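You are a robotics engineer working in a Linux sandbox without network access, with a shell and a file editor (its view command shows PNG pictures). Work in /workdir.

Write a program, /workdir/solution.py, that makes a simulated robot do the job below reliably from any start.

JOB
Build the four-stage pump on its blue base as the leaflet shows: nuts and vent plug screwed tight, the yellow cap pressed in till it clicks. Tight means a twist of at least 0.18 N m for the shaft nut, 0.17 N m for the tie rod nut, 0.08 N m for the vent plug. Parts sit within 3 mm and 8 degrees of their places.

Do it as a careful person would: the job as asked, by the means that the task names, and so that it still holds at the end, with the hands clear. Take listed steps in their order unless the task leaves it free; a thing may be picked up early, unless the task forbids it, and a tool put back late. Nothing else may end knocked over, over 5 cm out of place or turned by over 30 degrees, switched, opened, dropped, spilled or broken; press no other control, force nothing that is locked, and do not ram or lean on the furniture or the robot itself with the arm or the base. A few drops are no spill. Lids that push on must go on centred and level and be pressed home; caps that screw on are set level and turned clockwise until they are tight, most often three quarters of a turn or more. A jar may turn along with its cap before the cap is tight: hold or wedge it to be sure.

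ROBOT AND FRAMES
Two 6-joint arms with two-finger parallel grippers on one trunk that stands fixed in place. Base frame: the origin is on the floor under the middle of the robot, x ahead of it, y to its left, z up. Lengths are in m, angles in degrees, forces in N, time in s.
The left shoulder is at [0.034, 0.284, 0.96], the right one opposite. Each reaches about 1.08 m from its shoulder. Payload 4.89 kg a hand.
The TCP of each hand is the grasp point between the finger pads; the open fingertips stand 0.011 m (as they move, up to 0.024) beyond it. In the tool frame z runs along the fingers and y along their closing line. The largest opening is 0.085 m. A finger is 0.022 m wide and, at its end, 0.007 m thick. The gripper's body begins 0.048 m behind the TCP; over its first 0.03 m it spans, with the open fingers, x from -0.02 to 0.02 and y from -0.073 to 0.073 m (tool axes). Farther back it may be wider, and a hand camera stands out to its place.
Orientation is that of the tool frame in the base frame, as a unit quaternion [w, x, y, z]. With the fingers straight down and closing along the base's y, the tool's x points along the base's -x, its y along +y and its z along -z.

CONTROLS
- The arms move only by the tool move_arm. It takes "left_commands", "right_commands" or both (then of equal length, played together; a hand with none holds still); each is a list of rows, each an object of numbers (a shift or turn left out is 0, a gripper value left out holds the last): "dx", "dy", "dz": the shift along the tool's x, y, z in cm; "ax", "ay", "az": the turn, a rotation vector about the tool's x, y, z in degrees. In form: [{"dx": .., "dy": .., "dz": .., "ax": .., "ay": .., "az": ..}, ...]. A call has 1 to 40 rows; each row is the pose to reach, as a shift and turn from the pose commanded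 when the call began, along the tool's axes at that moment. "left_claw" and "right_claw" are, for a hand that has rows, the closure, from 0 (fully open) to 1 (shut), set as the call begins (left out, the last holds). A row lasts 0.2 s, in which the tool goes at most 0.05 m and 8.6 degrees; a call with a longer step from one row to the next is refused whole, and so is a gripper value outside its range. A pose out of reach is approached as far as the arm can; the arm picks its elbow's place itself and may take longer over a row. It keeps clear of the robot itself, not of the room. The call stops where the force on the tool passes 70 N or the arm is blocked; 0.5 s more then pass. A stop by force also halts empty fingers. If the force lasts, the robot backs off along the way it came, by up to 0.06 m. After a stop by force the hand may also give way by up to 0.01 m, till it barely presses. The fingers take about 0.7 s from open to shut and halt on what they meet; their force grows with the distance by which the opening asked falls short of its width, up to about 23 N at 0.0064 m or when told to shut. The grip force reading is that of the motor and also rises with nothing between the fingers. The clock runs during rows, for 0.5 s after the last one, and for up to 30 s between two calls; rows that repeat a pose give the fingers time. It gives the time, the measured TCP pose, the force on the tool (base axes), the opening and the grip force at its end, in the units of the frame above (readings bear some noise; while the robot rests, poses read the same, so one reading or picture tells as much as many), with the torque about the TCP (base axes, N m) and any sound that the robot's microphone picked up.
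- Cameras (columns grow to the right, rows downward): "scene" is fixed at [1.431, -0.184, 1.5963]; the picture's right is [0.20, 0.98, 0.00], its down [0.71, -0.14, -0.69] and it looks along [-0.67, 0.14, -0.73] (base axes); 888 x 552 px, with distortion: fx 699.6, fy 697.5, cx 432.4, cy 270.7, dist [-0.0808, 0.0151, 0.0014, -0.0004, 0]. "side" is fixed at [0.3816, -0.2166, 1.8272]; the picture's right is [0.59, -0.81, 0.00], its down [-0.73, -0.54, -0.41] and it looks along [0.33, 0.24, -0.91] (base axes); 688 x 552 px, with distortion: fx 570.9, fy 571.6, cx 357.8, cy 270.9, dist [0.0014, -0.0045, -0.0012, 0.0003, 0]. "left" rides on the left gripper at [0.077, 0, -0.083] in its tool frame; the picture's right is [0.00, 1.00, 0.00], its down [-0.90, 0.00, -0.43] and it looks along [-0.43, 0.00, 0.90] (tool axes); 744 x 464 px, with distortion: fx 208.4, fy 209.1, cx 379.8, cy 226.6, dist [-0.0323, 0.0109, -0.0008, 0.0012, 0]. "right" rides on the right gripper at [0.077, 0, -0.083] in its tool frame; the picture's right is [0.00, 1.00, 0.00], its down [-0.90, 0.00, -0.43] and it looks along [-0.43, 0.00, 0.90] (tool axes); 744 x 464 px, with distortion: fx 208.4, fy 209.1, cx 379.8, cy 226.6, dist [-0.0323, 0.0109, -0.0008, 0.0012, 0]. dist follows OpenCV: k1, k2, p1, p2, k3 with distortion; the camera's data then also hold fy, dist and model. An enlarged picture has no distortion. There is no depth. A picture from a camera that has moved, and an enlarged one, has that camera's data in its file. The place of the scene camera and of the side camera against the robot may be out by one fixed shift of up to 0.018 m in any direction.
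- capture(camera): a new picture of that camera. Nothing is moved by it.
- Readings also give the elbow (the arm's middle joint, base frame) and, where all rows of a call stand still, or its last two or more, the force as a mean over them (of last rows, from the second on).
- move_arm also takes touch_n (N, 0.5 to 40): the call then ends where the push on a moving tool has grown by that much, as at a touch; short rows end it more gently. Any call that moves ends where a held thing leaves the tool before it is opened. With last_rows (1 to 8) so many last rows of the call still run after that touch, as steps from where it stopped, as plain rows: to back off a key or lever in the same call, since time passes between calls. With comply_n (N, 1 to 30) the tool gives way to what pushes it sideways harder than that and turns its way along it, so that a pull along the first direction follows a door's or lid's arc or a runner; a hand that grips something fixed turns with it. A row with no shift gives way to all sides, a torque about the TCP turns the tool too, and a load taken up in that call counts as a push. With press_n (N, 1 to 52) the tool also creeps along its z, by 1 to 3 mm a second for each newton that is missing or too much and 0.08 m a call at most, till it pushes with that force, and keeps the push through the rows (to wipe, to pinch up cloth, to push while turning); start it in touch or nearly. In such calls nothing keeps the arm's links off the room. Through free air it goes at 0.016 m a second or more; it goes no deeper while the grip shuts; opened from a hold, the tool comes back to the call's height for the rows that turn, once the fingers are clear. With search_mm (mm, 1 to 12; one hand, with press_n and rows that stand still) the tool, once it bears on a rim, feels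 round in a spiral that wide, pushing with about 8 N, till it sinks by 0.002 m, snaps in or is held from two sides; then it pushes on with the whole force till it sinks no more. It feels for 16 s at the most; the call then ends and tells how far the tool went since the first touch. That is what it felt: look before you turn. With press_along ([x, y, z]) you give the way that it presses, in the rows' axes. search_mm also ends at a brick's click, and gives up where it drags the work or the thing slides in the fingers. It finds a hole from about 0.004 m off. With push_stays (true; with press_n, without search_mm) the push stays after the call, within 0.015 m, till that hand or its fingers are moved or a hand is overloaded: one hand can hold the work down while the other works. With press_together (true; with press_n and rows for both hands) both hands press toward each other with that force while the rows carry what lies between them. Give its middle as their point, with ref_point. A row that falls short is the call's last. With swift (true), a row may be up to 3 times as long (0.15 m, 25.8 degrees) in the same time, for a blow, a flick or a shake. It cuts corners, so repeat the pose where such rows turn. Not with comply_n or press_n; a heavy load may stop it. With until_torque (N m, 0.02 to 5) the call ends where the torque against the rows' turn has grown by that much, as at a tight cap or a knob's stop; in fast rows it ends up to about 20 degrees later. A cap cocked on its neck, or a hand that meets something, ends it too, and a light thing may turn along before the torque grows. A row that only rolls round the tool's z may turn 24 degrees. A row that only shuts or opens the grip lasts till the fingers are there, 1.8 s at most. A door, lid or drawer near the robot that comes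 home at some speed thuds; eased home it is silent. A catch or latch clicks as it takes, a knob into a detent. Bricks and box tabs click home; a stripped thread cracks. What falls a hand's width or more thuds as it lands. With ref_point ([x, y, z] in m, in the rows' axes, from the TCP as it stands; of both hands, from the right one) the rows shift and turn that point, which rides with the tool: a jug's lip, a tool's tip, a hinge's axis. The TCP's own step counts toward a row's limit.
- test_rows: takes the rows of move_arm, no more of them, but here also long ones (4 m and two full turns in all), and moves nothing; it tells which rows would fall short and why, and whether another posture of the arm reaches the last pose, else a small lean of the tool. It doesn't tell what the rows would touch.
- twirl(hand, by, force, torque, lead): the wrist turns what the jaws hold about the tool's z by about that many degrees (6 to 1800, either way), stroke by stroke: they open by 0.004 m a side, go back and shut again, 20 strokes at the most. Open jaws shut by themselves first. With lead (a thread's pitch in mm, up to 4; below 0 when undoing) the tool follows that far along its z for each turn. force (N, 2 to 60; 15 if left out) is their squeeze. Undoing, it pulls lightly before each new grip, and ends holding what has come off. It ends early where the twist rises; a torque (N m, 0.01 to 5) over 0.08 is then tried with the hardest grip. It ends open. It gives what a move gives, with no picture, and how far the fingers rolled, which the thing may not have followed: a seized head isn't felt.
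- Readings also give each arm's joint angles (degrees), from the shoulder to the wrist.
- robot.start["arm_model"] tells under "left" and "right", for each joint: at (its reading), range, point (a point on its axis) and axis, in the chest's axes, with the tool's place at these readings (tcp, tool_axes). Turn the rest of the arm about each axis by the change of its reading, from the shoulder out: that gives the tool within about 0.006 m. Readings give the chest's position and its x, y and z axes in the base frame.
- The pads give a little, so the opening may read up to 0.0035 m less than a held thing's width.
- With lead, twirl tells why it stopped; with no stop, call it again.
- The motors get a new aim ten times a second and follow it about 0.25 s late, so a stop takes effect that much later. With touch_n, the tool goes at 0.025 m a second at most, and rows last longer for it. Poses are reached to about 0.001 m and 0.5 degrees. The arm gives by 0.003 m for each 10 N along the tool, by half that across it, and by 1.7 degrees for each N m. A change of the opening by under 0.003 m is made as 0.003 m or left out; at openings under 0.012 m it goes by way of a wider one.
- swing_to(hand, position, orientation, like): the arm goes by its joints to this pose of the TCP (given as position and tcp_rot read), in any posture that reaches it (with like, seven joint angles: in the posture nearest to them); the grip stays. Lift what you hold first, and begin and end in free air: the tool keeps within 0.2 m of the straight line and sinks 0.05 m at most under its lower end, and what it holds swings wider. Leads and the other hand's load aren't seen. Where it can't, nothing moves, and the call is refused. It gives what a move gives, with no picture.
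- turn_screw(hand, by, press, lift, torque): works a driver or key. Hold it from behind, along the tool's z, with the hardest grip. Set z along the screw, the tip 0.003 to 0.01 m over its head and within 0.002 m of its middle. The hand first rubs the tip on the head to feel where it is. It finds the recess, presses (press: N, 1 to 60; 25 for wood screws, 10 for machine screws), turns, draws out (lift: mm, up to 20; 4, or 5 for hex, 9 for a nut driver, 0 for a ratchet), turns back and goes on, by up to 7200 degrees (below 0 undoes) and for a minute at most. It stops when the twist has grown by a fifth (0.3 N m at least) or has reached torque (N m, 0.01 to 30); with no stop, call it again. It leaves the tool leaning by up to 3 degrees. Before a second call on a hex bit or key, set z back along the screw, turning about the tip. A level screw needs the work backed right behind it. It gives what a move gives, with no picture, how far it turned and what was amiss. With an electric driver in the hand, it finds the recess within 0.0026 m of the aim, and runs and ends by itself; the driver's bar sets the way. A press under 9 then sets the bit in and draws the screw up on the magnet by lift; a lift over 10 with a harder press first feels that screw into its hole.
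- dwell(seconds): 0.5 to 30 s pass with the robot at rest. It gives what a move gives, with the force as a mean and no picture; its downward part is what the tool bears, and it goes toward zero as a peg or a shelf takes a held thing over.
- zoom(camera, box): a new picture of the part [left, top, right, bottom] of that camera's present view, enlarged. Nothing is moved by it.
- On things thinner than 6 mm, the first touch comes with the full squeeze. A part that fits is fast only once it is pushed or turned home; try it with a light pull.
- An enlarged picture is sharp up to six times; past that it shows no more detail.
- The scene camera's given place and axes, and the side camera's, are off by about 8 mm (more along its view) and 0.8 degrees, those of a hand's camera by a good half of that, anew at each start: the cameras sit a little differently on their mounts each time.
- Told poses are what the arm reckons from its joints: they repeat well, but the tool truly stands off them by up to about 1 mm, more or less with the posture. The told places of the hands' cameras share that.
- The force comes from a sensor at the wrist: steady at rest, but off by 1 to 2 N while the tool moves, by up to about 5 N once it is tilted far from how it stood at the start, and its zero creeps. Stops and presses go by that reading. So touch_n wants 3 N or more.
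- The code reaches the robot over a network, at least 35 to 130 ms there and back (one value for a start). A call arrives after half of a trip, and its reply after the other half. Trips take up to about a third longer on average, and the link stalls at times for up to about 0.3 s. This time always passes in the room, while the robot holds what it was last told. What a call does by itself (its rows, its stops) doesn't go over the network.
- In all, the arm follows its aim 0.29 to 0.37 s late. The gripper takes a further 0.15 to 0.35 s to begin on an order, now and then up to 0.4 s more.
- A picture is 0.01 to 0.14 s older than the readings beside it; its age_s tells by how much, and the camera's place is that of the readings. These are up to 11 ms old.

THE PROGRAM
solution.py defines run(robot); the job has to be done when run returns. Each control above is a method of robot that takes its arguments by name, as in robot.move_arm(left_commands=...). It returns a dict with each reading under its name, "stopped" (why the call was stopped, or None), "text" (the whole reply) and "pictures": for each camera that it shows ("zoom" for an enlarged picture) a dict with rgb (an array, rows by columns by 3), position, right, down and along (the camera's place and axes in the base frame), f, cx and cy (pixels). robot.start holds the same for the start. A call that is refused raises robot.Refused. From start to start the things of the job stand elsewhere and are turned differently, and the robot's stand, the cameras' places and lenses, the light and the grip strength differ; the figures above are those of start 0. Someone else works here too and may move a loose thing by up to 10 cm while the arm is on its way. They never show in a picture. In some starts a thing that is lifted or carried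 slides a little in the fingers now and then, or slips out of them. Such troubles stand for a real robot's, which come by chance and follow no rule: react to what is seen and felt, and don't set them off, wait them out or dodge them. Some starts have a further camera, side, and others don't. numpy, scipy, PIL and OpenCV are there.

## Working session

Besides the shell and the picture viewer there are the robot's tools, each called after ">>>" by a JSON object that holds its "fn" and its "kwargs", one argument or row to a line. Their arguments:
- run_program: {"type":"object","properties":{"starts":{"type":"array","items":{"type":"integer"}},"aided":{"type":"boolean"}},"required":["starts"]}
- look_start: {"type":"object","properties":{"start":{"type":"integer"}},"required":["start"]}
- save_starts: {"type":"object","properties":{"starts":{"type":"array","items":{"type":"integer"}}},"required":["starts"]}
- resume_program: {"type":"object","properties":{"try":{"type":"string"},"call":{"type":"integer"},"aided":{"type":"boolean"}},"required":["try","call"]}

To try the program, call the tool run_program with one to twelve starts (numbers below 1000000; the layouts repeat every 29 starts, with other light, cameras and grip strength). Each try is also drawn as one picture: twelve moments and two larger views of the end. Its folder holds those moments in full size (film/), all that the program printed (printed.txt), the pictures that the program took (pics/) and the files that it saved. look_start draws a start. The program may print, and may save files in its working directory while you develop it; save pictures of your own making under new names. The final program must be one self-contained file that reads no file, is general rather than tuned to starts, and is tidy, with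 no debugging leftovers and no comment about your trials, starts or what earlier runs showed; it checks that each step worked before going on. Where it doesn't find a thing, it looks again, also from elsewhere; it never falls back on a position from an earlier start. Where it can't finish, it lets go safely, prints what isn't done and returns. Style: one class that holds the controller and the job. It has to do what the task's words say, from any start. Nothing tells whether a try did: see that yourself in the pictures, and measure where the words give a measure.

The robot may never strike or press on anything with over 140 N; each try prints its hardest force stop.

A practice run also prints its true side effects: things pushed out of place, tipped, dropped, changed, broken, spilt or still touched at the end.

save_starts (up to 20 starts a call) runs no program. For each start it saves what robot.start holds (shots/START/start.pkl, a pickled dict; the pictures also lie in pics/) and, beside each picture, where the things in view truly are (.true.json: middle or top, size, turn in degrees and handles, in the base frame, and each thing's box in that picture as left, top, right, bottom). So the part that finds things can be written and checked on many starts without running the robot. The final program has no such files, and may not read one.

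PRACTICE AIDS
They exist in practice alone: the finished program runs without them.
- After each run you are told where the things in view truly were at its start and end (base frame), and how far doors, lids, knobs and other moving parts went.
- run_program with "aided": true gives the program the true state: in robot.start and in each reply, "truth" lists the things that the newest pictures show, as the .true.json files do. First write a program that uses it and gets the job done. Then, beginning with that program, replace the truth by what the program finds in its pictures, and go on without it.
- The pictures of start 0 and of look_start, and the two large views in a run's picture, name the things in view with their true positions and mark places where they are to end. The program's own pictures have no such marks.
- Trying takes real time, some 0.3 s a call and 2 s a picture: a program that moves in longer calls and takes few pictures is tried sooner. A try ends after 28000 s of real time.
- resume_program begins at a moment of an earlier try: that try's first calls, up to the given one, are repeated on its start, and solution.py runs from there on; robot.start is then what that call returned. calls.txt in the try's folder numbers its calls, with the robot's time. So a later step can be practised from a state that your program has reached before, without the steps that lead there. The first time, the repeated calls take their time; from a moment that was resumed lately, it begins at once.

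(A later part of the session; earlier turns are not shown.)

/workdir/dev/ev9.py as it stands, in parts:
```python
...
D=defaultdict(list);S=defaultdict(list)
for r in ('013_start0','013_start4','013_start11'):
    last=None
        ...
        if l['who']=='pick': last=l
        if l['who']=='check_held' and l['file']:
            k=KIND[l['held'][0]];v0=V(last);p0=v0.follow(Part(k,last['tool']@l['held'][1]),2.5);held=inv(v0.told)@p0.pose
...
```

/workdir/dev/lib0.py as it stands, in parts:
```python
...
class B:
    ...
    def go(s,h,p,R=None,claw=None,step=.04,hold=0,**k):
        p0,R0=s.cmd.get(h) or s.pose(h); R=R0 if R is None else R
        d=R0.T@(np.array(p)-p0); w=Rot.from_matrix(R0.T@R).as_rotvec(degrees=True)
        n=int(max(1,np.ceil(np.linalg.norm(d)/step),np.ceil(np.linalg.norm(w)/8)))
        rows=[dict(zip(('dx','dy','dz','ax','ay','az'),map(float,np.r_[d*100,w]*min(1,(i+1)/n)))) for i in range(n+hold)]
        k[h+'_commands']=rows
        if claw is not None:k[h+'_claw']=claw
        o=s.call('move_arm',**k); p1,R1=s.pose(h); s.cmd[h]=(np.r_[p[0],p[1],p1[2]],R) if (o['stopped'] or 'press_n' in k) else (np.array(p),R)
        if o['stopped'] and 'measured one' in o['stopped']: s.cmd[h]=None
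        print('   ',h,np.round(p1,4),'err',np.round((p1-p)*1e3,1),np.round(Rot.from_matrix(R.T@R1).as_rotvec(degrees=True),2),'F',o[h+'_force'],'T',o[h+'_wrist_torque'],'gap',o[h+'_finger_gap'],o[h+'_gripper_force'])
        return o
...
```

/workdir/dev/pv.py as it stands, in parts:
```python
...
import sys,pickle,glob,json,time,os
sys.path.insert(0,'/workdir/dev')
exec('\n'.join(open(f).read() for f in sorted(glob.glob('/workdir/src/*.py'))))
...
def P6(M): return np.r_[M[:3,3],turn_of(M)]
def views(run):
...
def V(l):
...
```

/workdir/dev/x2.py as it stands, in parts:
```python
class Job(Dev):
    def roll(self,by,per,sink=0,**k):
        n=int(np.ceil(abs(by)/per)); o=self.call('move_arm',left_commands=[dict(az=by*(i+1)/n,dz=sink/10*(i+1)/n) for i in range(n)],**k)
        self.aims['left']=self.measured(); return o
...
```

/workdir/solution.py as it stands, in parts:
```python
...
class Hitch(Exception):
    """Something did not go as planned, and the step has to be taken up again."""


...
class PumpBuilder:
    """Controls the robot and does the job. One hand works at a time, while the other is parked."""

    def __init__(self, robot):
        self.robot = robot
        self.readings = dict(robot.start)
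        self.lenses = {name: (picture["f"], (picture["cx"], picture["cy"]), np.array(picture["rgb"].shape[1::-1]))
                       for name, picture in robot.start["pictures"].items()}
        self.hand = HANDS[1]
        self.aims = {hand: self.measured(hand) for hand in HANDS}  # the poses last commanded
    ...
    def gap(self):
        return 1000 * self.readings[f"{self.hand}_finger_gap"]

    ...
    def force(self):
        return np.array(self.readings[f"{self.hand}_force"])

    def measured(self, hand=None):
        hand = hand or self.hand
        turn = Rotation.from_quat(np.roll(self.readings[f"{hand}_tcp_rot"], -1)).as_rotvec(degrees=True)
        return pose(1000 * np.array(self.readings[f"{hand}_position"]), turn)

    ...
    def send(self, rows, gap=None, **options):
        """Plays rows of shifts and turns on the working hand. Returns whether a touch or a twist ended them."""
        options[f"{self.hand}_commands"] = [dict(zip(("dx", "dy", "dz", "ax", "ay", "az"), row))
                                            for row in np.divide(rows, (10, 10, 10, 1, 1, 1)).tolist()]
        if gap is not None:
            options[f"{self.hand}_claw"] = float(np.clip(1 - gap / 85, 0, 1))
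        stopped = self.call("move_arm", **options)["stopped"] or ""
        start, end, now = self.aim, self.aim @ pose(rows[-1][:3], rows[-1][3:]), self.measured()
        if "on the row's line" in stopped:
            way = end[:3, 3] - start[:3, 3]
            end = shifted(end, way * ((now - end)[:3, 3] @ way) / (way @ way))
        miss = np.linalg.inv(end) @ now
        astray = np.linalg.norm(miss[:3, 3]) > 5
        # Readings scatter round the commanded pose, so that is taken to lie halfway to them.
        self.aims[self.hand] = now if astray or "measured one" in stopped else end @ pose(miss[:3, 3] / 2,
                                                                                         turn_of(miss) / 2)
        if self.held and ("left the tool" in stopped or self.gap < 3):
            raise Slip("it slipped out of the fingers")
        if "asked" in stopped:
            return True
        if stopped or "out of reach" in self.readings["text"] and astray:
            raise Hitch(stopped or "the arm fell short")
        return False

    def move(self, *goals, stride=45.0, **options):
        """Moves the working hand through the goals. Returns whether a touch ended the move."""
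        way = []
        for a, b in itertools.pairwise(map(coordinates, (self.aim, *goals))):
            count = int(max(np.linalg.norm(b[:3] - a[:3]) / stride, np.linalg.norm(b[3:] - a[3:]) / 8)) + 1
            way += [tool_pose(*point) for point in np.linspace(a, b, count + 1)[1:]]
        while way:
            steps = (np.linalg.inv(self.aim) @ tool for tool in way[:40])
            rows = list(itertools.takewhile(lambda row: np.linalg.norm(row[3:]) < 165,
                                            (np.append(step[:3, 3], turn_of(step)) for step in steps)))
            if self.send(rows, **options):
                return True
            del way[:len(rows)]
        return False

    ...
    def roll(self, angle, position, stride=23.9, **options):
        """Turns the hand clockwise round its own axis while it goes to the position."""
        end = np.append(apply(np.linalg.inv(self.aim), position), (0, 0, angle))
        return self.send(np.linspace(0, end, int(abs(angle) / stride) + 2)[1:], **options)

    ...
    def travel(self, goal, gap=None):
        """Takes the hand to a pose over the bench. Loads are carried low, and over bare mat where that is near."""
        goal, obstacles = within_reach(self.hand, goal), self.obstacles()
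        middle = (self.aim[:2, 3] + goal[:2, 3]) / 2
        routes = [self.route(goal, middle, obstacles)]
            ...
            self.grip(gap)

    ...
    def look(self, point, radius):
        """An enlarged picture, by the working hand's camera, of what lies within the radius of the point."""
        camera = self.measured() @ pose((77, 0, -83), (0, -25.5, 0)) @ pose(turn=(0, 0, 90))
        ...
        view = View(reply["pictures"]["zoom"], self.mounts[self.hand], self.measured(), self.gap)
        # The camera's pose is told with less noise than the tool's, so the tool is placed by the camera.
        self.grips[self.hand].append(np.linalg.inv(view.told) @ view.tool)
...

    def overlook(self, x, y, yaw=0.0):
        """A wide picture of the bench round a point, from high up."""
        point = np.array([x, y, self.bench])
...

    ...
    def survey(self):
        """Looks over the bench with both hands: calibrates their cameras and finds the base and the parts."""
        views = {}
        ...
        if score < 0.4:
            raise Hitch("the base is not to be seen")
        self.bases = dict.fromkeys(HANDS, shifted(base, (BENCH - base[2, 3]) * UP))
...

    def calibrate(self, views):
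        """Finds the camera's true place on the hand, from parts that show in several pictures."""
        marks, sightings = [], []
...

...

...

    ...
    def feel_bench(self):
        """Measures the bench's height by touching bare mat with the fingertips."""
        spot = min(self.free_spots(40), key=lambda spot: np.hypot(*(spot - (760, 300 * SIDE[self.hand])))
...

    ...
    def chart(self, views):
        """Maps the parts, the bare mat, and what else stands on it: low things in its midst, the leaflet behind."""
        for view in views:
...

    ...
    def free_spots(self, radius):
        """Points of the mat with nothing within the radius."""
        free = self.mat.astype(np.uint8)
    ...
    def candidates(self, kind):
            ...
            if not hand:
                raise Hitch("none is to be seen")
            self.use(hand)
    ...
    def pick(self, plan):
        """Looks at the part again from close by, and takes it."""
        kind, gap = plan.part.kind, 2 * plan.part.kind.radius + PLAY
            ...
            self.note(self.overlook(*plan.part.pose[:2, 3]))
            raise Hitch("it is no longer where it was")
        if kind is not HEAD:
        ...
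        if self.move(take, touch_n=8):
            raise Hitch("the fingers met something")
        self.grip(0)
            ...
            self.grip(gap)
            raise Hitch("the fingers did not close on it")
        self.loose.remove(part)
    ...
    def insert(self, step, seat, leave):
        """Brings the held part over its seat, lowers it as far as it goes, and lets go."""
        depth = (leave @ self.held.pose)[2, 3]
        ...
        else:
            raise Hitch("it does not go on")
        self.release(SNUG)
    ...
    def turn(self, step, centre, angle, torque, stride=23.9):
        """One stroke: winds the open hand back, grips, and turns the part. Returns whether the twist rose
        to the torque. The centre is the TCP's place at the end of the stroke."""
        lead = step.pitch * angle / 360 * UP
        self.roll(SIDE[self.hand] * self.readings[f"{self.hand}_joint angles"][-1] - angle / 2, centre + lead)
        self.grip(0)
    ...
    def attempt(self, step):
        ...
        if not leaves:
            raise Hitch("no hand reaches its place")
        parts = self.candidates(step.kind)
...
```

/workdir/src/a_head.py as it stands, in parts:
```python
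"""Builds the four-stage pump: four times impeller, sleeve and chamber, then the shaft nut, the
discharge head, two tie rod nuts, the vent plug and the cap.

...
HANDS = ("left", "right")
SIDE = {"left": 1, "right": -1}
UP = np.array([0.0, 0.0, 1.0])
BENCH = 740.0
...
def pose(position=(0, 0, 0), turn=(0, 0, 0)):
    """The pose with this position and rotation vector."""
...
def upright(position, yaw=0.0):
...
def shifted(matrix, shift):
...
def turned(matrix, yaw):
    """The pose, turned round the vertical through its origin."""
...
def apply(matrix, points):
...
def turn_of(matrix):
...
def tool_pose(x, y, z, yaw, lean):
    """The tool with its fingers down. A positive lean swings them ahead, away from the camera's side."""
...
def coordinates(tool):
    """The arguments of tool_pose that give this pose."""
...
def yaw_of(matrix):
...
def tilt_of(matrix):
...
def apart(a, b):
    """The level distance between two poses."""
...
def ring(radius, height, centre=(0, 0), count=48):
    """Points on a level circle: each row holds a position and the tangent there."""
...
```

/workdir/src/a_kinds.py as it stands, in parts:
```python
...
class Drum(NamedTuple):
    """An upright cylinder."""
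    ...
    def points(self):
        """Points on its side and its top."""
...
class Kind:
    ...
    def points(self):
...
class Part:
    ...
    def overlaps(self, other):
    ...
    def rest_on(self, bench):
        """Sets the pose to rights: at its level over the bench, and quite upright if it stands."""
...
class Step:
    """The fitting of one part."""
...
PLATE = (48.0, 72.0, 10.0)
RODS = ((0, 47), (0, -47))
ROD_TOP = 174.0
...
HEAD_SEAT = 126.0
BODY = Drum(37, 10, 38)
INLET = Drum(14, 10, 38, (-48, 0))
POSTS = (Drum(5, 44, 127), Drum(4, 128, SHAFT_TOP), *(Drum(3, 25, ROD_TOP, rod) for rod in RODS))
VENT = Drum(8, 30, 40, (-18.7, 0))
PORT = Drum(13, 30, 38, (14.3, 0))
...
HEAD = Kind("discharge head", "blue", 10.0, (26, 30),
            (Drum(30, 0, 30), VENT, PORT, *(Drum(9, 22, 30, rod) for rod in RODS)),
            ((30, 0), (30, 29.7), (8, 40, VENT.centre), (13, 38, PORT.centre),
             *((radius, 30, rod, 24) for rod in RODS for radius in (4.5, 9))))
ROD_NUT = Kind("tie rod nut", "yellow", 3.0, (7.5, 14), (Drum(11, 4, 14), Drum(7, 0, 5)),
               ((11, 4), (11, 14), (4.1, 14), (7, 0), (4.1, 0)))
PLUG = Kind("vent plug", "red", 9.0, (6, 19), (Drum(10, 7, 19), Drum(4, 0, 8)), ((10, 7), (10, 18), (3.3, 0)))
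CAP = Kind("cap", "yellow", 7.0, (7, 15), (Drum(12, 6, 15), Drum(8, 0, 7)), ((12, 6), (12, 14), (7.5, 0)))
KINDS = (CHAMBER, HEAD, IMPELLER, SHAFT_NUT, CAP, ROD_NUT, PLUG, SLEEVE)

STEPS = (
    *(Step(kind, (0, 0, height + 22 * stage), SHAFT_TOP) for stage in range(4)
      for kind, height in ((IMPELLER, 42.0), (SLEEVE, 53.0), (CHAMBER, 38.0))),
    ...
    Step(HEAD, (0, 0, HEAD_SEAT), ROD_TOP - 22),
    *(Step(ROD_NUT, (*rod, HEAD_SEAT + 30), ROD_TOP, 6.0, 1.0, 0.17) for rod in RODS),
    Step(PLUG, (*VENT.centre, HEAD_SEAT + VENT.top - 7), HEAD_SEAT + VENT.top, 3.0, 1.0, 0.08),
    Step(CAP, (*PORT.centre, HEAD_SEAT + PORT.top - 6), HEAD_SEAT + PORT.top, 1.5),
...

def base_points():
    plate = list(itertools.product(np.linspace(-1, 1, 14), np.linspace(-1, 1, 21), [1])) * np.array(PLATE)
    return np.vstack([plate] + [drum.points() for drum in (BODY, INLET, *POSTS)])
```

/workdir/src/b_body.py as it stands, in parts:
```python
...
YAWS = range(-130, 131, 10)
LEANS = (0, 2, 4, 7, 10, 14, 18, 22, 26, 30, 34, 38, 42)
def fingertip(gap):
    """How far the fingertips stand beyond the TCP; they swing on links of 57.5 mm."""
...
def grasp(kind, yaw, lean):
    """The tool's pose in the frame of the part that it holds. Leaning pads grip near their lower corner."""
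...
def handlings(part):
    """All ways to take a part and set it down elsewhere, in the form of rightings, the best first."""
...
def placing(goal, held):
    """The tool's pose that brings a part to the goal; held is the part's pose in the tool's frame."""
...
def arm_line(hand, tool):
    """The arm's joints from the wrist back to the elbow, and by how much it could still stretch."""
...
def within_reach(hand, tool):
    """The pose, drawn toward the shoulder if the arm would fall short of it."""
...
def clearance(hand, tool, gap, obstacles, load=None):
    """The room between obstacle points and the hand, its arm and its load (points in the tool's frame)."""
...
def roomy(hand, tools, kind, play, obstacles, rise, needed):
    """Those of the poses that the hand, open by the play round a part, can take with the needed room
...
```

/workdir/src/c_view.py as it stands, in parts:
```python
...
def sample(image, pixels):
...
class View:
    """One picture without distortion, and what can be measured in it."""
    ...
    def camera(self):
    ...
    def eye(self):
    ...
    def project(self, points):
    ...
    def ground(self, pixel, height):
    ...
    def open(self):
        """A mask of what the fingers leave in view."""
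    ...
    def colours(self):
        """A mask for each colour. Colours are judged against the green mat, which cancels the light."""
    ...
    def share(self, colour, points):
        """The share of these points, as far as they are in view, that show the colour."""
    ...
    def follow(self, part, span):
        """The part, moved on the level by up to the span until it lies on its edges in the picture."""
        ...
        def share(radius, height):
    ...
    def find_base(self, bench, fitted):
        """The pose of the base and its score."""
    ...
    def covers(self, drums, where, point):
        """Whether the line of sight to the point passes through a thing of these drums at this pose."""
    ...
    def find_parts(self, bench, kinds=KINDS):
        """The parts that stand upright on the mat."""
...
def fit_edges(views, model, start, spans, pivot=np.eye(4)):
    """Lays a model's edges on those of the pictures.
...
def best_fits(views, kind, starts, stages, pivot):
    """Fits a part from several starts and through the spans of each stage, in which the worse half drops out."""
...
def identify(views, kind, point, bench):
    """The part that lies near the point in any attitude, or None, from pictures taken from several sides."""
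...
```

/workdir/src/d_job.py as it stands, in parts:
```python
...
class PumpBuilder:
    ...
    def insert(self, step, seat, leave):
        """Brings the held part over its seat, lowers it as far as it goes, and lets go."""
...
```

View /tmp/m.png

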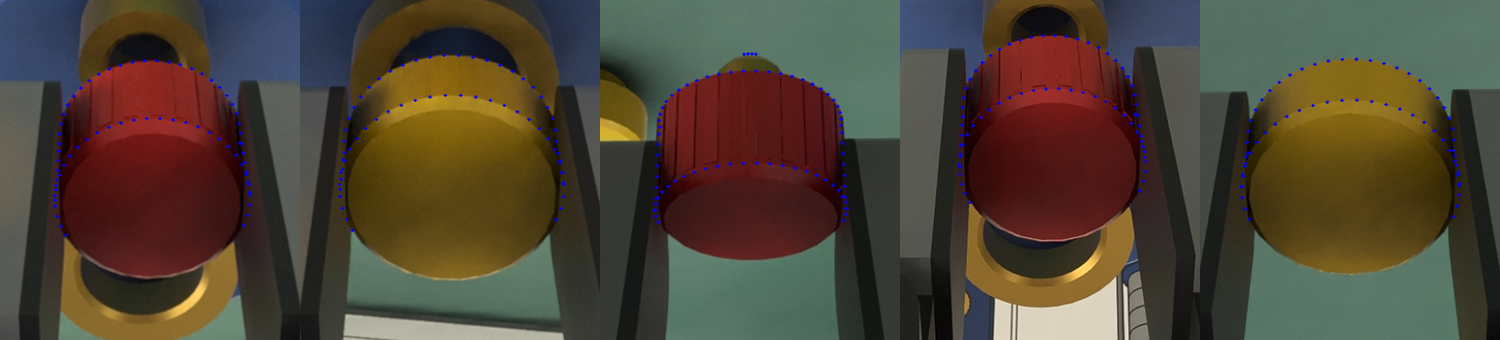

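```bash
cd /workdir/dev && cat > /tmp/t.py <<'EOF'
import sys;sys.path.insert(0,'/workdir/dev')
from pv import *
import dataclasses
from collections import defaultdict
D=defaultdict(list)
for r in ('013_start0','013_start4'):
    for n,l in views(r).items():
        if l['who']=='check_held' and l['file'] and l['held'][0] in('cap','vent plug'): D[l['held'][0]].append((V(l),l))
def test(k):
    o=[]
    for v,l in D[k.name]:
        p=v.follow(Part(k,l['tool']@l['held'][1]),2);w=p.pose;pivot=inv(l['held'][1]);pivot[:3,3]=(0,0,k.waist)
        starts=[w@pivot@pose((x,0,z))@inv(pivot) for x in (-5,0,5) for z in (-5,0,5)]
        b=best_fits([v],k,starts,((3,0,3,0,10,0),(1,0.7,1,0,3,0)),pivot)[0]
        o.append(np.r_[P6(inv(w@pivot)@b.pose@pivot)[[0,2,4]],b.score,p.score])
    return np.array(o)
for r in (8.6,8.8,9.0):
  for z in (17.8,18):
    print('plug',r,z,*test(dataclasses.replace(PLUG,rims=((10,7),(10,z),(r,19),(3.3,0)))))
for r in (10.6,10.8,11.0):
  for z in (13.8,14):
    print('cap',r,z,*test(dataclasses.replace(CAP,rims=((12,6),(12,z),(r,15),(7.5,0)))))
EOF
python3 /tmp/t.py
```

```text
plug 8.6 17.8 [ 1.55 -2.59 -2.58  0.92  0.83] [ 0.57 -0.95 -1.24  0.98  0.92] [ 1.68 -2.82 -2.71  0.98  0.98]
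plug 8.6 18 [ 1.82 -3.08 -2.79  0.95  0.83] [ 0.51 -0.92 -1.39  0.99  0.92] [ 1.5  -2.59 -2.46  0.98  0.98]
plug 8.8 17.8 [ 1.19 -1.97 -1.34  0.96  0.93] [ 0.3  -0.54 -0.64  0.99  0.97] [ 0.81 -1.47 -1.06  0.99  0.97]
plug 8.8 18 [ 1.13 -1.93 -1.4   0.95  0.93] [ 0.32 -0.57 -0.69  0.99  0.97] [ 0.81 -1.5  -1.25  0.99  0.97]
plug 9.0 17.8 [ 0.58 -0.93 -0.2   0.97  0.95] [ 0.   -0.    0.06  0.99  0.98] [0.01 0.02 0.08 0.99 0.99]
plug 9.0 18 [ 0.56 -0.93 -0.39  0.96  0.94] [-0.06  0.09 -0.15  0.99  0.98] [ 0.06 -0.12 -0.22  0.96  0.98]
cap 10.6 13.8 [ 1.35 -2.19 -0.65  0.96  0.8 ] [ 1.1  -1.81 -0.94  0.99  0.86] [ 1.17 -1.94 -0.77  0.98  0.98]
cap 10.6 14 [ 1.21 -2.11 -1.14  0.98  0.76] [ 1.   -1.76 -1.5   0.99  0.89] [ 0.96 -1.7  -1.4   0.98  0.96]
cap 10.8 13.8 [ 0.87 -1.34 -0.2   0.96  0.97] [ 0.61 -0.98 -0.59  0.99  0.95] [ 0.54 -0.9  -0.34  0.96  0.95]
cap 10.8 14 [ 0.76 -1.25 -0.5   0.98  0.97] [ 0.55 -0.96 -0.87  0.99  0.95] [ 0.38 -0.68 -0.58  0.98  0.96]
cap 11.0 13.8 [ 0.44 -0.6   0.49  0.98  0.98] [ 0.21 -0.3   0.16  0.99  0.99] [ 0.06 -0.04  0.38  0.96  0.96]
cap 11.0 14 [ 0.37 -0.53  0.2   0.96  0.98] [ 0.16 -0.26 -0.13  0.99  0.99] [-0.02  0.07  0.16  0.96  0.96]
```

```bash
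cd /workdir && python3 - <<'EOF'
def sub(f,a,b):
    s=open(f).read(); assert s.count(a)==1,(f,a,s.count(a)); open(f,'w').write(s.replace(a,b))
sub('src/a_kinds.py','Drum(4, 0, 8)), ((10, 7), (10, 18), (3.3, 0)))','Drum(4, 0, 8)),\n            ((10, 7), (10, 18), (9.05, 19), (3.3, 0)))')
sub('src/a_kinds.py','Drum(8, 0, 7)), ((12, 6), (12, 14), (7.5, 0)))','Drum(8, 0, 7)),\n           ((12, 6), (12, 14), (11.05, 15), (7.5, 0)))')
EOF
cat > src/d_job.py <<'EOF'
# The job

CELL = 4.0
GRID = np.mgrid[500:1400:CELL, -900:900:CELL, BENCH:BENCH + 1].transpose(1, 2, 3, 0)[:, :, 0]
PLAY = 14.0     # by how much the fingers open wider than a loose part
SNUG = 8.0      # the same, for a part on the pump
NARROW = 17.0   # the opening of a hand that only looks or feels
WIDE = 85.0     # the largest opening
CARRY = 50.0    # fingertips and loads travel this high, over the tallest loose part
STROKE = 330.0  # how far the wrist turns between two grips
TRIES = 8


class Hitch(Exception):
    """Something did not go as planned, and the step has to be taken up again."""


class Misfit(Hitch):
    """A hitch after which the base's place is in doubt."""


class Plan(NamedTuple):
    """One carry: the tool's pose on the part, and the pose in which the part is to end."""
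    hand: str
    part: Part
    take: np.ndarray
    goal: np.ndarray


def cells(points):
    """The index of these points in GRID."""
    return tuple(np.clip(np.rint((points - GRID[0, 0]) / CELL).astype(int), 0, np.array(GRID.shape) - 1).T[:2])


class PumpBuilder:
    """Controls the robot and does the job. One hand works at a time, while the other is parked."""

    def __init__(self, robot):
        self.robot = robot
        self.readings = dict(robot.start)
        self.sounds = ""                                           # what was heard during the present step
        self.lenses = {name: (picture["f"], (picture["cx"], picture["cy"]), np.array(picture["rgb"].shape[1::-1]))
                       for name, picture in robot.start["pictures"].items()}
        self.hand = HANDS[1]                                       # the working hand
        self.aims = {hand: self.measured(hand) for hand in HANDS}  # the poses last commanded
        self.tools = {hand: [] for hand in HANDS}                  # readings of each tool from its told camera
        self.mounts = {hand: np.eye(4) for hand in HANDS}          # each camera's true pose from its told one
        self.benches = dict.fromkeys(HANDS, BENCH)                 # the bench's height, as each arm reckons it
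        self.bases = dict.fromkeys(HANDS, pose(BENCH * UP))        # the base's pose, likewise
        self.mat = np.zeros(GRID.shape[:2], bool)                  # which cells of GRID are bare mat
        self.clutter = np.zeros((0, 3))                            # points on all that is no part of the pump
        self.places = {step: Part(step.kind, pose(step.seat)) for step in STEPS}  # in the base's frame
        self.fitted = []                                           # those of the places that are filled
        self.loose = []                                            # the parts on the bench
        self.held = None                                           # a part, with its pose in the tool's frame
        self.stray = None                                          # a part that has to be seen again

    @property
    def aim(self):
        return self.aims[self.hand]

    @property
    def bench(self):
        return self.benches[self.hand]

    @property
    def base(self):
        return self.bases[self.hand]

    @property
    def gap(self):
        return 1000 * self.readings[f"{self.hand}_finger_gap"]

    @property
    def wrist(self):
        """By how much the wrist is turned anticlockwise from its middle."""
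        return SIDE[self.hand] * self.readings[f"{self.hand}_joint angles"][-1]

    @property
    def twist(self):
        """The reading of the torque against a clockwise turn."""
        return self.readings[f"{self.hand}_wrist_torque"][2]

    def measured(self, hand=None):
        hand = hand or self.hand
        turn = Rotation.from_quat(np.roll(self.readings[f"{hand}_tcp_rot"], -1)).as_rotvec(degrees=True)
        return pose(1000 * np.array(self.readings[f"{hand}_position"]), turn)

    def seat(self, step):
        return self.base @ self.places[step].pose

    # Moving

    def call(self, control, **arguments):
        try:
            reply = getattr(self.robot, control)(**arguments)
        except self.robot.Refused as refusal:
            raise Hitch(f"the robot refused: {refusal}") from refusal
        self.readings.update(reply)
        self.sounds += reply["text"].partition("heard:")[2].partition("\n")[0]
        return reply

    def send(self, rows, gap=None, **options):
        """Plays rows of shifts and turns on the working hand. Returns whether a touch or a twist ended them."""
        options[f"{self.hand}_commands"] = [dict(zip(("dx", "dy", "dz", "ax", "ay", "az"), row))
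                                            for row in np.divide(rows, (10, 10, 10, 1, 1, 1)).tolist()]
        if gap is not None:
            options[f"{self.hand}_claw"] = float(np.clip(1 - gap / WIDE, 0, 1))
        stopped = self.call("move_arm", **options)["stopped"] or ""
        start, end, now = self.aim, self.aim @ pose(rows[-1][:3], rows[-1][3:]), self.measured()
        if "on the row's line" in stopped:
            way = (end - start)[:3, 3]
            end = shifted(end, way * ((now - end)[:3, 3] @ way) / max(way @ way, 1e-6))
        miss = inv(end) @ now
        astray = norm(miss[:3, 3]) > 5 or norm(turn_of(miss)) > 3
        # Readings scatter round the commanded pose, so that is taken to lie halfway to them.
        halfway = end @ pose(miss[:3, 3] / 2, turn_of(miss) / 2)
        self.aims[self.hand] = now if astray or "measured one" in stopped else halfway
        if self.held and ("left the tool" in stopped or self.gap < 3):
            self.release(SNUG)
            raise Hitch("it slipped out of the fingers")
        if "asked" in stopped:
            return True
        if stopped and "left the tool" not in stopped or astray and "out of reach" in self.readings["text"]:
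            raise Misfit(stopped or "the arm fell short")
        return False

    def move(self, *goals, stride=45.0, **options):
        """Moves the working hand through the goals. Returns whether a touch ended the move."""
        way = []
        for a, b in itertools.pairwise(map(coordinates, (self.aim, *goals))):
            count = int(max(norm(b[:3] - a[:3]) / stride, norm(b[3:] - a[3:]) / 7.6)) + 1
            way += [tool_pose(*point) for point in np.linspace(a, b, count + 1)[1:]]
        while way:
            steps = (inv(self.aim) @ tool for tool in way[:40])
            rows = list(itertools.takewhile(lambda row: norm(row[3:]) < 165,
                                            (np.append(step[:3, 3], turn_of(step)) for step in steps)))
            if self.send(rows, **options):
                return True
            del way[:len(rows)]
        return False

    def grip(self, gap):
        self.send(np.zeros((1, 6)), gap)

    def roll(self, angle, position, stride=23.9, **options):
        """Turns the hand clockwise round its own axis while it goes to the position."""
        end = np.append(apply(inv(self.aim), position), (0, 0, angle))
        return self.send(np.linspace(0, end, int(abs(angle) / stride) + 2)[1:], **options)

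    def route(self, goal, via, obstacles):
        """The cost and the poses of a way to the goal through a point, high enough to clear everything."""
        start, end = coordinates(self.aim), coordinates(goal)
        line = [start]
        for a, b in itertools.pairwise((start, np.append(via, (start + end)[2:] / 2), end)):
            count = int(max(norm(b[:2] - a[:2]) / 22, norm(b[3:] - a[3:]) / 7.5)) + 1
            line += list(np.linspace(a, b, count + 1)[1:])
        load = self.held and self.held.points
        lowest = self.bench + CARRY + (load[:, 2].max() if self.held else fingertip(self.gap))
        heights, cost = [], 0.0
        for x, y, z, yaw, lean in line:
            if self.held:
                z = end[2] if norm(self.base[:2, 3] - (x, y)) < 110 else lowest
                cost += 40 * np.any(norm(obstacles[:, :2] - (x, y), axis=1) < self.held.kind.radius + 12)
            for z in max(z, lowest) + np.arange(0, 200, 12):
                tool = within_reach(self.hand, tool_pose(x, y, z, yaw, lean))
                if clearance(self.hand, shifted(tool, -10 * UP), self.gap, obstacles, load) > 8:
                    break
            else:
                cost += 1e4
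            heights.append(z)
        heights = maximum_filter1d(heights, 3)
        heights = np.minimum(np.maximum.accumulate(heights), np.maximum.accumulate(heights[::-1])[::-1])
        poses = [within_reach(self.hand, tool_pose(x, y, z, yaw, lean))
                 for (x, y, _, yaw, lean), z in zip(line, heights)]
        poses = [poses[0], *poses, poses[-1], goal]  # a repeated pose keeps the arm from cutting the corner
        cost += sum(norm((a - b)[:3, 3]) for a, b in itertools.pairwise([self.aim] + poses))
        return cost, poses

    def travel(self, goal, gap=None):
        """Takes the hand to a pose over the bench. Loads are carried low, and over bare mat where that is near."""
        goal, obstacles = within_reach(self.hand, goal), self.obstacles()
        middle = (self.aim + goal)[:2, 3] / 2
        routes = [self.route(goal, middle, obstacles)]
        if apart(self.aim, goal) > 100 and (self.held or routes[0][0] > 1e4):
            spots = self.free_spots(40)
            vias = {tuple(spots[norm(spots - middle - shift, axis=1).argmin()])
                    for shift in itertools.product((-160, -70, 0, 70), (-80, 0, 80)) if len(spots)}
            routes += [self.route(goal, via, obstacles) for via in vias]
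        self.move(*min(routes, key=lambda route: route[0])[1])
        if gap is not None and abs(gap - self.gap) > 3:
            self.grip(gap)

    def hover(self, tool, gap):
        """Takes the empty hand to a pose, or as far over it as is needed to keep clear."""
        obstacles = self.obstacles()
        while min(clearance(self.hand, within_reach(self.hand, tool), g, obstacles) for g in (gap, self.gap)) < 10:
            tool = shifted(tool, 12 * UP)
        self.travel(tool, gap)

    def park(self):
        self.travel(tool_pose(560, 520 * SIDE[self.hand], 1020, 0, 0))

    def use(self, hand):
        if hand != self.hand:
            self.park()
            self.hand = hand

    # Looking

    def look(self, point, radius):
        """An enlarged picture, by the working hand's camera, of what lies within the radius of the point."""
        local = apply(inv(self.measured() @ pose((77, 0, -83), (0, -25.5, 0)) @ pose(turn=(0, 0, 90))), point)
        focal, centre, size = self.lenses[self.hand]
        half = size * np.clip(focal * radius / local[2] / size[1], 0.085, 0.27)
        middle = np.clip(focal * local[:2] / local[2] + centre, half, size - half)
        reply = self.call("zoom", camera=self.hand, box=[int(edge) for edge in (*(middle - half), *(middle + half))])
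        view = View(reply["pictures"]["zoom"], self.mounts[self.hand], self.measured(), self.gap)
        # The camera's pose is told with less noise than the tool's, so the tool is placed by the camera.
        self.tools[self.hand].append(inv(view.told) @ view.tool)
        view.tool = view.told @ np.mean(self.tools[self.hand], axis=0)
        return view

    def look_round(self, point, radius, height, yaws):
        """Pictures of a point from several sides, with the hand at a height over it."""
        views = []
        for yaw in sorted(yaws, reverse=bool(yaw_of(self.aim) > 0)):
            self.hover(tool_pose(*point + height * UP, yaw, 0), WIDE)
            views.append(self.look(point, radius))
        return views

    def overlook(self, x, y, yaw=0.0):
        """A wide picture of the bench round a point, from high up."""
        if y * SIDE[self.hand] < -100:
            self.use(HANDS[int(y < 0)])
        point = np.array([x, y, self.bench])
        for lean in range(0, 45, 5):
            tool = tool_pose(*point, yaw, lean) @ pose((0, 0, -270 / np.cos(np.radians(lean))))
            if arm_line(self.hand, tool)[1] > 0:
                break
        self.hover(tool, NARROW)
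        return self.look(point, 220)

    def sweep(self):
        """Wide pictures of the whole bench, taken as they are called for."""
        for yaw, side in itertools.product((0, -45), (SIDE[self.hand], -SIDE[self.hand])):
            for x, y in ((730, 110), (980, 110), (980, 370), (940, 620), (700, 620), (730, 370)):
                yield self.overlook(x, y * side, yaw * side)

    def on_plate(self, points, margin):
        return np.all(np.abs(apply(inv(self.base), points)) < np.add(PLATE, margin), axis=-1)

    # Surveying

    def survey(self):
        """Looks over the bench with both hands: calibrates their cameras and finds the base and the parts."""
        views = {}
        for hand in HANDS:
            views[hand] = [self.overlook(x, y * SIDE[hand], yaw * SIDE[hand]) for x, y, yaw in (
                (760, 300, 80), (760, 470, 0), (990, 440, 0), (990, 150, 0), (760, 130, 0), (760, 300, -80))]
            self.calibrate(views[hand])
        self.locate_base(sum(views.values(), []))
        self.chart(sum(views.values(), []))
        for hand in reversed(HANDS):
            self.use(hand)
            self.feel_bench()
            mark = min(self.loose, key=lambda part: self.remoteness(part.pose[:2, 3]) - 300 * part.score
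                       - 4 * min(part.kind.radius, 25))
            self.calibrate(views[hand] + self.look_round(mark.pose[:3, 3], 80, 75, (-100, 0, 100)))
            self.measure_base([hand])

    def remoteness(self, spot):
        """How unhandy a spot is for the working hand: far from its side of the bench, or close to the base."""
        return norm(spot - (740, 300 * SIDE[self.hand])) - 3 * min(norm(spot - self.base[:2, 3]), 170)

    def calibrate(self, views):
        """Finds the camera's true place on the hand, from parts that show in several pictures."""
        marks, sightings = [], []
        for view in views:
            for part in view.find_parts(self.bench):
                if part.score > 0.6:
                    marks.append(part)
                    mark = next(number for number, other in enumerate(marks)
                                if other.kind is part.kind and apart(other.pose, part.pose) < 25)
                    face = apply(part.pose, (0, 0, part.kind.face[1]))
                    sightings.append((mark, view, view.project(face), face[2]))
        if not sightings:
            raise Hitch("no parts are to be seen")
        numbers = np.array([sighting[0] for sighting in sightings])
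        same = numbers[:, None] == numbers

        def misses(change):
            self.mounts[self.hand][:] = pose(change[:3], change[3:])
            places = np.array([view.ground(pixel, height)[:2] for _, view, pixel, height in sightings])
            scatter = places - same @ places / same.sum(axis=1, keepdims=True)
            return np.r_[scatter.ravel() / 0.25, change[:3] / 6, change[3:] / 0.6]

        misses(least_squares(misses, np.zeros(6), loss="soft_l1").x)

    def feel_bench(self):
        """Measures the bench's height by touching bare mat with the fingertips."""
        touch = tool_pose(*min(self.free_spots(40), key=self.remoteness), self.bench + fingertip(NARROW), 0, 0)
        self.hover(shifted(touch, CARRY * UP), NARROW)
        if self.move(shifted(touch, -10 * UP), stride=4, touch_n=4) and abs((self.aim - touch)[2, 3]) < 8:
            self.benches[self.hand] = self.aim[2, 3] - fingertip(self.gap)

    def locate_base(self, views):
        """Finds the base in these wide pictures or, failing that, in further ones."""
        for view in itertools.chain(views, self.sweep()):
            base, score = view.find_base(self.bench, self.fitted)
            if score > 0.55:
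                return self.move_base(base, HANDS)
        raise Hitch("the base is not to be seen")

    def measure_base(self, hands):
        """Measures the base from close above it."""
        for _ in range(3):
            views = self.look_round(apply(self.base, 110 * UP), 90, 100, (-70, 0, 70))
            start = shifted(self.base, (self.bench - self.base[2, 3]) * UP)
            base, support = fit_edges(views, partial(base_edges, self.fitted), start, (10, 10, 0, 0, 0, 7))
            if support > 0.5:
                return self.move_base(base, hands)
            self.locate_base(self.overlook(*self.base[:2, 3] + (-90, y)) for y in (0, 120, -120))
        raise Misfit("the base cannot be measured")

    def move_base(self, base, hands):
        change = base @ inv(self.base)
        self.bases.update({hand: change @ self.bases[hand] for hand in hands})

    def chart(self, views):
        """Maps the parts, the bare mat, and what else stands on it: low things in its midst, the leaflet behind."""
        for view in views:
            self.note(view, trusted=True)
            green = cv2.blur(sample(view.colours["mat"], view.project(GRID)), (3, 3)) > 0.75
            self.mat |= binary_opening(green, iterations=2)
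        for part in self.loose:
            self.mat |= norm(GRID - part.pose[:3, 3], axis=2) < part.kind.extent + 8
        low = GRID[binary_opening(binary_fill_holes(self.mat) & ~self.mat, np.ones((5, 5))) & ~self.on_plate(GRID, 25)]
        hidden = binary_opening(~self.mat, np.ones((25, 1))) & (GRID[..., 0] > self.base[0, 3] + 80)
        edge = GRID[1:][hidden[1:] & self.mat[:-1]][::3]
        self.clutter = np.vstack([low + 8 * UP, low + 16 * UP])
        for part in self.loose:
            self.clear_round(part)
        self.clutter = np.vstack([self.clutter] + [edge + (0.25 * height, 0, height) for height in range(4, 290, 12)])

    def clear_round(self, part):
        """Takes the clutter beside a part off the map: the part itself hides the mat there."""
        self.clutter = self.clutter[norm(self.clutter - part.middle, axis=1) > part.kind.radius + 28]

    # Finding parts

    def note(self, view, trusted=False):
        """Brings the list of loose parts up to date with a picture. A part that has turned up in a new place
        may have fallen over, which one picture does not always show."""
        self.loose = [part for part in self.loose
                      if view.share("mat", apply(part.pose, ring(*part.kind.face)[:, :3])) < 0.7]
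        for part in view.find_parts(self.bench):
            part.sure = trusted and part.score > 0.65
            rivals = [other for other in self.loose if other.overlaps(part)]
            if not self.on_plate(part.pose[:3, 3], 6) and all(
                    (other.sure, other.score) < (part.sure, part.score) for other in rivals):
                self.loose = [other for other in self.loose if other not in rivals] + [part]

    def forget(self, part):
        self.loose = [other for other in self.loose
                      if not other.overlaps(part) or other.sure and other.kind is not part.kind]

    def suspects(self, view, kind):
        """Points at which the kind's colour shows without a known cause, each with the level that it lies over:
        the mat, or the top of the pump."""
        pump = [(part.kind.drums, self.base @ part.pose) for part in self.fitted]
        known = [(part.kind.drums, part.pose) for part in self.loose if part.sure]
        top = max([BODY.top] + [part.pose[2, 3] + part.kind.face[1] for part in self.fitted if part.kind.radius > 20])
        for level, area, causes in (
                (0, binary_fill_holes(self.mat), known + pump + [((BODY, INLET, *POSTS), self.base)]),
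                (top, self.on_plate(GRID, -10), known + [thing for thing in pump if thing[0] is kind.drums])):
            for radius in sorted({kind.radius, min(kind.radius, 14)}, reverse=True):
                blobs = view.blobs(kind.colour, radius, self.bench + level + 10)
                for blob in sorted(blobs, key=lambda point: norm(view.project(point) - view.size / 2)):
                    if area[cells(blob)] and not any(view.covers(*cause, blob) for cause in causes):
                        yield blob, level

    def examine(self, kind, point, level):
        """Looks at a point from three sides. Returns whether a part of the kind lies there, and notes it."""
        views = self.look_round(point, kind.extent + 30, 75, (-100, 0, 100))
        alike = [other for other in KINDS if other.colour == kind.colour and abs(other.radius - kind.radius) < 3]
        parts = [part for other in alike if (part := identify(views, other, point, self.bench + level))]
        part = max(parts, key=lambda fit: fit.score, default=None)
        if not part or any(norm(apply(self.base, other.middle) - part.middle) < 8 for other in self.fitted):
            return False
        level = (part.pose[2, 3] if part.standing else part.bottom) - self.bench
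        part.level = level if level > 1.2 else 0.0
        part.rest_on(self.bench)
        self.forget(part)
        self.clear_round(part)
        self.loose.append(part)
        return part.kind is kind

    def search(self, kind, views):
        """Goes through wide pictures until a part of the kind turns up that is not yet known for sure."""
        examined = []
        for view in views:
            self.note(view)
            for point, level in self.suspects(view, kind):
                if all(norm(point - other) > 10 for other in examined):
                    examined.append(point)
                    if self.examine(kind, point, level):
                        return True
        return False

    def search_near(self, part):
        shifts = ((0, 0), (70, 100), (70, -100), (-100, 0))
        return self.search(part.kind, (self.overlook(*part.middle[:2] + shift) for shift in shifts))

    def candidates(self, kind):
        """The loose parts of a kind, those that stand first. Searches the bench if none is known for sure."""
        parts = [part for part in self.loose if part.kind is kind]
        if not any(part.sure for part in parts):
            hints = (self.overlook(*part.middle[:2]) for part in sorted(parts, key=lambda part: -part.score))
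            if not self.search(kind, itertools.chain(hints, self.sweep())):
                raise Hitch("none is to be seen")
        return sorted((part for part in self.loose if part.kind is kind and part.sure),
                      key=lambda part: (-part.level, not part.standing, -part.score))

    # Planning

    def obstacles(self, but=None):
        pump = np.vstack([BASE_POINTS] + [part.points for part in self.fitted if part is not but])
        loose = [part.points for part in self.loose if part is not but]
        return np.vstack([self.clutter, apply(self.base, pump), *loose])

    def free_spots(self, radius):
        """Points of the mat with nothing within the radius."""
        free = self.mat.astype(np.uint8)
        free[cells(self.obstacles())] = 0
        room = CELL * cv2.distanceTransform(free, cv2.DIST_L2, 5)
        return GRID[::4, ::4, :2][room[::4, ::4] > radius]

    def leaves(self, hand, step, spare, tools):
        """Those of the poses at the seat in which the hand can let go of the step's part, with room to spare.
        Where the palm would meet the shaft's end, they are raised, and the part slides down the rest of the way."""
        obstacles = self.obstacles(self.places[step])
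        for lift in np.arange(0, max(1, 96 - step.seat[2]), 4):
            rise = step.entry + 4 + 5 * spare - step.seat[2] - lift
            raised = [shifted(tool, lift * UP) for tool in tools]
            if found := roomy(hand, raised, step.kind, SNUG, obstacles, rise, 2.5 + spare):
                return found
        return []

    def stances(self, step):
        """The hands and the leans with which the step's part can be fitted, each with its poses; upright first."""
        yaws = [yaw for yaw in YAWS if step.kind is not HEAD or abs(yaw) >= 50]
        hands = sorted(HANDS, key=lambda hand: hand != self.hand)
        stances = [(hand, lean, tools) for lean in LEANS[:4 if step.rest else 8] for hand in hands
                   if (tools := self.leaves(hand, step, 1, [self.seat(step) @ grasp(step.kind, yaw, lean)
                                                            for yaw in yaws]))]
        if not stances:
            raise Hitch("no hand reaches its place")
        return stances

    def direct_plan(self, step, parts, stances):
        """A carry of one of the parts straight to its seat."""
        for (hand, lean, ends), part in itertools.product(stances, [part for part in parts if part.standing]):
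            yaws = [yaw_of(end) - yaw_of(self.base) for end in ends] if step.kind is HEAD else range(0, 360, 10)
            tools = [part.pose @ grasp(part.kind, yaw, lean) for yaw in yaws]
            for take in roomy(hand, tools, part.kind, PLAY, self.obstacles(part), CARRY, 2):
                return Plan(hand, part, take, self.seat(step))
        return None

    def drop_offs(self, hand, held, lean, origin, receiver):
        """Poses on bare mat in which a hand with this lean can leave a part so held, within reach of the
        receiving hand. Those on the way from the origin to the base come first."""
        spots = [spot for spot in self.free_spots(held.kind.extent + 26) if all(
            arm_line(arm, tool_pose(*spot, BENCH + 90, 0, tilt))[1] > 12 for arm, tilt in ((hand, lean), (receiver, 0)))]
        spots.sort(key=lambda spot: norm(spot - origin[:2, 3]) + abs(norm(spot - self.base[:2, 3]) - 170)
                   + 300 * (norm(spot - self.base[:2, 3]) < 130))
        hanging = Part(held.kind, tool_pose(0, 0, 0, 0, lean) @ held.pose)
        tool = tool_pose(*-hanging.middle[:2], -hanging.bottom, 0, lean)
        for spot in spots[:60:2]:
            tools = [upright((*spot, self.benches[hand]), yaw) @ tool for yaw in YAWS]
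            for leave in roomy(hand, tools, held.kind, PLAY, self.obstacles(), CARRY + 10, 6)[::4]:
                yield leave @ held.pose

    def relay_plan(self, parts, receiver, useful):
        """A carry of one of the parts to bare mat, with a useful outcome. A fallen part is righted on the way."""
        for part in parts:
            obstacles = self.obstacles(part)
            for lean, ways in itertools.groupby(handlings(part), key=lambda way: way[1]):
                takes = [take for take, _ in ways]
                for hand in sorted(HANDS, key=lambda arm: arm != self.hand):
                    for take in roomy(hand, takes, part.kind, PLAY, obstacles, CARRY, 2)[:1]:
                        held = Part(part.kind, inv(take) @ part.pose)
                        for goal in self.drop_offs(hand, held, lean, part.pose, receiver):
                            if not part.standing or useful(Part(part.kind, goal)):
                                return Plan(hand, part, take, goal)
        return None

    # Handling

    def close_on(self, kind, play):
        self.grip(0)
        if abs(self.gap - 2 * kind.radius + 1) > 3:
            self.grip(2 * kind.radius + play)
            raise Hitch("the fingers did not close on it")

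    def release(self, play):
        self.stray, self.held = Part(self.held.kind, self.measured() @ self.held.pose, self.held.score), None
        self.grip(2 * self.stray.kind.radius + play)

    def pick(self, plan):
        """Looks at the part again from close by, and takes it."""
        part, kind, hold = plan.part, plan.part.kind, inv(plan.part.pose) @ plan.take
        self.use(plan.hand)
        self.travel(shifted(plan.take, CARRY * UP), 2 * kind.radius + PLAY)
        part.rest_on(self.bench)
        view = self.look(part.middle, 85)
        self.note(view)
        seen = view.follow(part, 7)
        if seen.score < 0.7 * part.score:
            self.forget(part)
            self.stray = part
            raise Hitch("it is no longer where it was")
        part.pose, take = seen.pose, seen.pose @ hold
        if not roomy(self.hand, [take], kind, PLAY, self.obstacles(part), 0, 1):
            raise Hitch("something is in the way")
        self.forget(part)
        self.stray = part
        self.move(shifted(take, (CARRY - 6) * UP))
        if self.move(take, touch_n=8):
            raise Hitch("the fingers met something")
        self.close_on(kind, PLAY)
        view = self.look(part.middle, kind.extent + 14)
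        part = view.follow(part, 2.5)
        self.held, self.stray = Part(kind, inv(view.tool) @ part.pose, part.score), None

    def has_slid(self):
        """Whether the held part has moved in the fingers. If so, it is measured again."""
        kind = self.held.kind
        view = self.look(apply(self.measured(), self.held.middle), kind.extent + 14)
        expected, pivot = view.tool @ self.held.pose, pose((0, 0, kind.waist), -turn_of(self.held.pose))
        same, support = fit_edges([view], kind.edges, expected, (2, 2, 0, 0, 0, 0), pivot)
        starts = [view.tool @ shifted(self.held.pose, (x, 0, z)) for x in (-5, 0, 5) for z in (-5, 0, 5)]
        spin = 3 * (kind is HEAD)
        best = best_fits([view], kind, starts, ((3, 0, 3, 0, 10, spin), (1, 0.7, 1, 0, 3, spin / 2)), pivot)[0]
        change = inv(expected) @ best.pose
        if norm((same - expected)[:3, 3]) < 0.5 and support > best.score - 0.1 and norm(turn_of(change)) < 1.2 \
                and norm(change[:3, 3]) < 2:
            return False
        if best.score < 0.5:
            raise Hitch("it lies askew in the fingers")
        self.held = Part(kind, inv(view.tool) @ best.pose, best.score)
        return True

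    def carry(self, goal, height, choose):
        """Brings the held part to a height over the goal, anew whenever it slides in the fingers.
        Returns the pose for letting go, which choose picks from those that put the part at the goal."""
        for _ in range(4):
            yaws = range(0, 360, 360 if self.held.kind is HEAD else 10)
            leaves = choose([placing(turned(goal, yaw), self.held.pose) for yaw in yaws])
            if not leaves:
                break
            self.travel(shifted(leaves[0], ((goal - leaves[0] @ self.held.pose)[2, 3] + height) * UP))
            if not self.has_slid():
                return leaves[0]
        raise Hitch("it lies badly in the fingers")

    def set_down(self, leave):
        """Lowers the held part onto the mat and lets go."""
        self.move(shifted(leave, -1.0 * UP), touch_n=5)
        self.release(PLAY)
        self.stray.rest_on(self.bench)
        self.loose.append(self.stray)
        self.stray = None

    def relay(self, plan):
        self.pick(plan)
        self.set_down(self.carry(plan.goal, CARRY, lambda tools: roomy(
            self.hand, tools, plan.part.kind, PLAY, self.obstacles(), CARRY, 2)))

    def put_aside(self):
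        """Sets the held part down on bare mat, upright if it can."""
        _, _, (x, _, z) = self.held.pose[:3, :3].T
        lean = np.clip(np.degrees(np.arctan2(-x, -z)), -52, max(LEANS))
        for goal in self.drop_offs(self.hand, self.held, lean, self.aim, self.hand):
            self.travel(shifted(placing(goal, self.held.pose), CARRY * UP))
            return self.set_down(placing(goal, self.held.pose))
        raise Hitch("there is no room to put it down")

    def fetch(self, step):
        """Takes a part for the step. First moves it, or what is in the way, if it cannot go straight to its seat."""
        stances = self.stances(step)
        for _ in range(6):
            parts = self.candidates(step.kind)
            if plan := self.direct_plan(step, parts, stances):
                self.use(plan.hand)
                self.measure_port(step)
                return self.pick(plan)
            neighbours = [other for other in self.loose if other.sure and other not in parts and any(
                apart(other.pose, part.pose) < other.kind.extent + part.kind.radius + 20 for part in parts)]
            plan = (self.relay_plan(parts, stances[0][0], lambda part: self.direct_plan(step, [part], stances))
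                    or self.relay_plan(neighbours, self.hand, lambda part: True))
            if not plan:
                break
            self.relay(plan)
        for part in self.candidates(step.kind):
            part.sure = False
        raise Hitch("no hand can bring it to its place")

    # Fitting

    def measure_port(self, step):
        """The head has some play on the stack, so its ports are measured before they are filled."""
        if port := {PLUG: VENT, CAP: PORT}.get(step.kind):
            seat, mouth = self.base @ pose(step.seat), ring(port.radius, step.entry - step.seat[2])
            views = self.look_round(seat[:3, 3], 30, 55, [0])
            found, support = fit_edges(views, lambda eye: mouth, seat, (2.5, 2.5, 0, 0, 0, 0))
            if support < 0.4:
                raise Misfit("its port is not to be seen")
            self.places[step].pose = inv(self.base) @ found

    def insert(self, step):
        """Brings the held part over its seat, lowers it as far as it goes, and lets go."""
        def foot(tool):
            return (tool @ self.held.pose)[2, 3] - self.bench

        leave = self.carry(self.seat(step), step.entry + 12 - step.seat[2], partial(self.leaves, self.hand, step, 0))
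        goal, home = shifted(leave, -0.5 * UP), max(step.seat[2] + step.rest, foot(leave)) + 1.2
        self.move(shifted(leave, (step.entry + 4 - foot(leave)) * UP))
        for _ in range(4):
            if not self.move(goal, stride=4, touch_n=5) or foot(self.measured()) < home:
                break
            if foot(self.measured()) > step.entry - 1.5:
                self.send(np.zeros((3, 6)), press_n=6, search_mm=4, press_along=(-self.aim[2, :3]).tolist())
                self.aims[self.hand] = self.measured()
            goal[:2, 3] = self.measured()[:2, 3]
            self.move(shifted(goal, (self.aim - goal)[2, 3] * UP))
        if foot(self.measured()) > max(home, step.entry - 2):
            raise Misfit("it does not go on")
        self.release(SNUG)

    def glance(self, step, rest):
        """Whether one picture from where the hand is shows the step's part no higher than the rest over its seat."""
        seat, kind = self.seat(step), step.kind
        view = self.look(apply(seat, (kind.face[1] + rest) * UP), kind.extent + 15)
        found, support = fit_edges([view], kind.edges, shifted(seat, rest * UP), (1.5, 1.5, 4, 0, 0, 0))
        return support > 0.68 and (found - seat)[2, 3] < rest + 1.4 and apart(found, seat) < 2

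    def gauge(self, step):
        """How far the step's part stands over its seat, seen from two sides; infinite if it is not there."""
        seat, kind, way = self.seat(step), step.kind, step.entry - step.seat[2]
        views = self.look_round(apply(seat, (kind.waist + way / 2) * UP), kind.extent + 15 + way / 3, 60, (-45, 45))
        starts = [shifted(seat, height * UP) for height in np.arange(0, way + 3, 4)]
        part = best_fits(views, kind, starts, ((3, 3, 2.5, 0, 0, 0), (1, 1, 1, 5, 5, 0)), pose(kind.waist * UP))[0]
        if part.score < 0.55 or (part.pose - seat)[2, 3] < -4:
            return np.inf
        return (part.pose - seat)[2, 3] + 0.5 * kind.radius * np.radians(tilt_of(part.pose))

    def straddle(self, step, height=0.0):
        """Sets the open fingers round the step's part, which stands at a height over its seat."""
        for lean, hand in itertools.product(LEANS, sorted(HANDS, key=lambda arm: arm != self.hand)):
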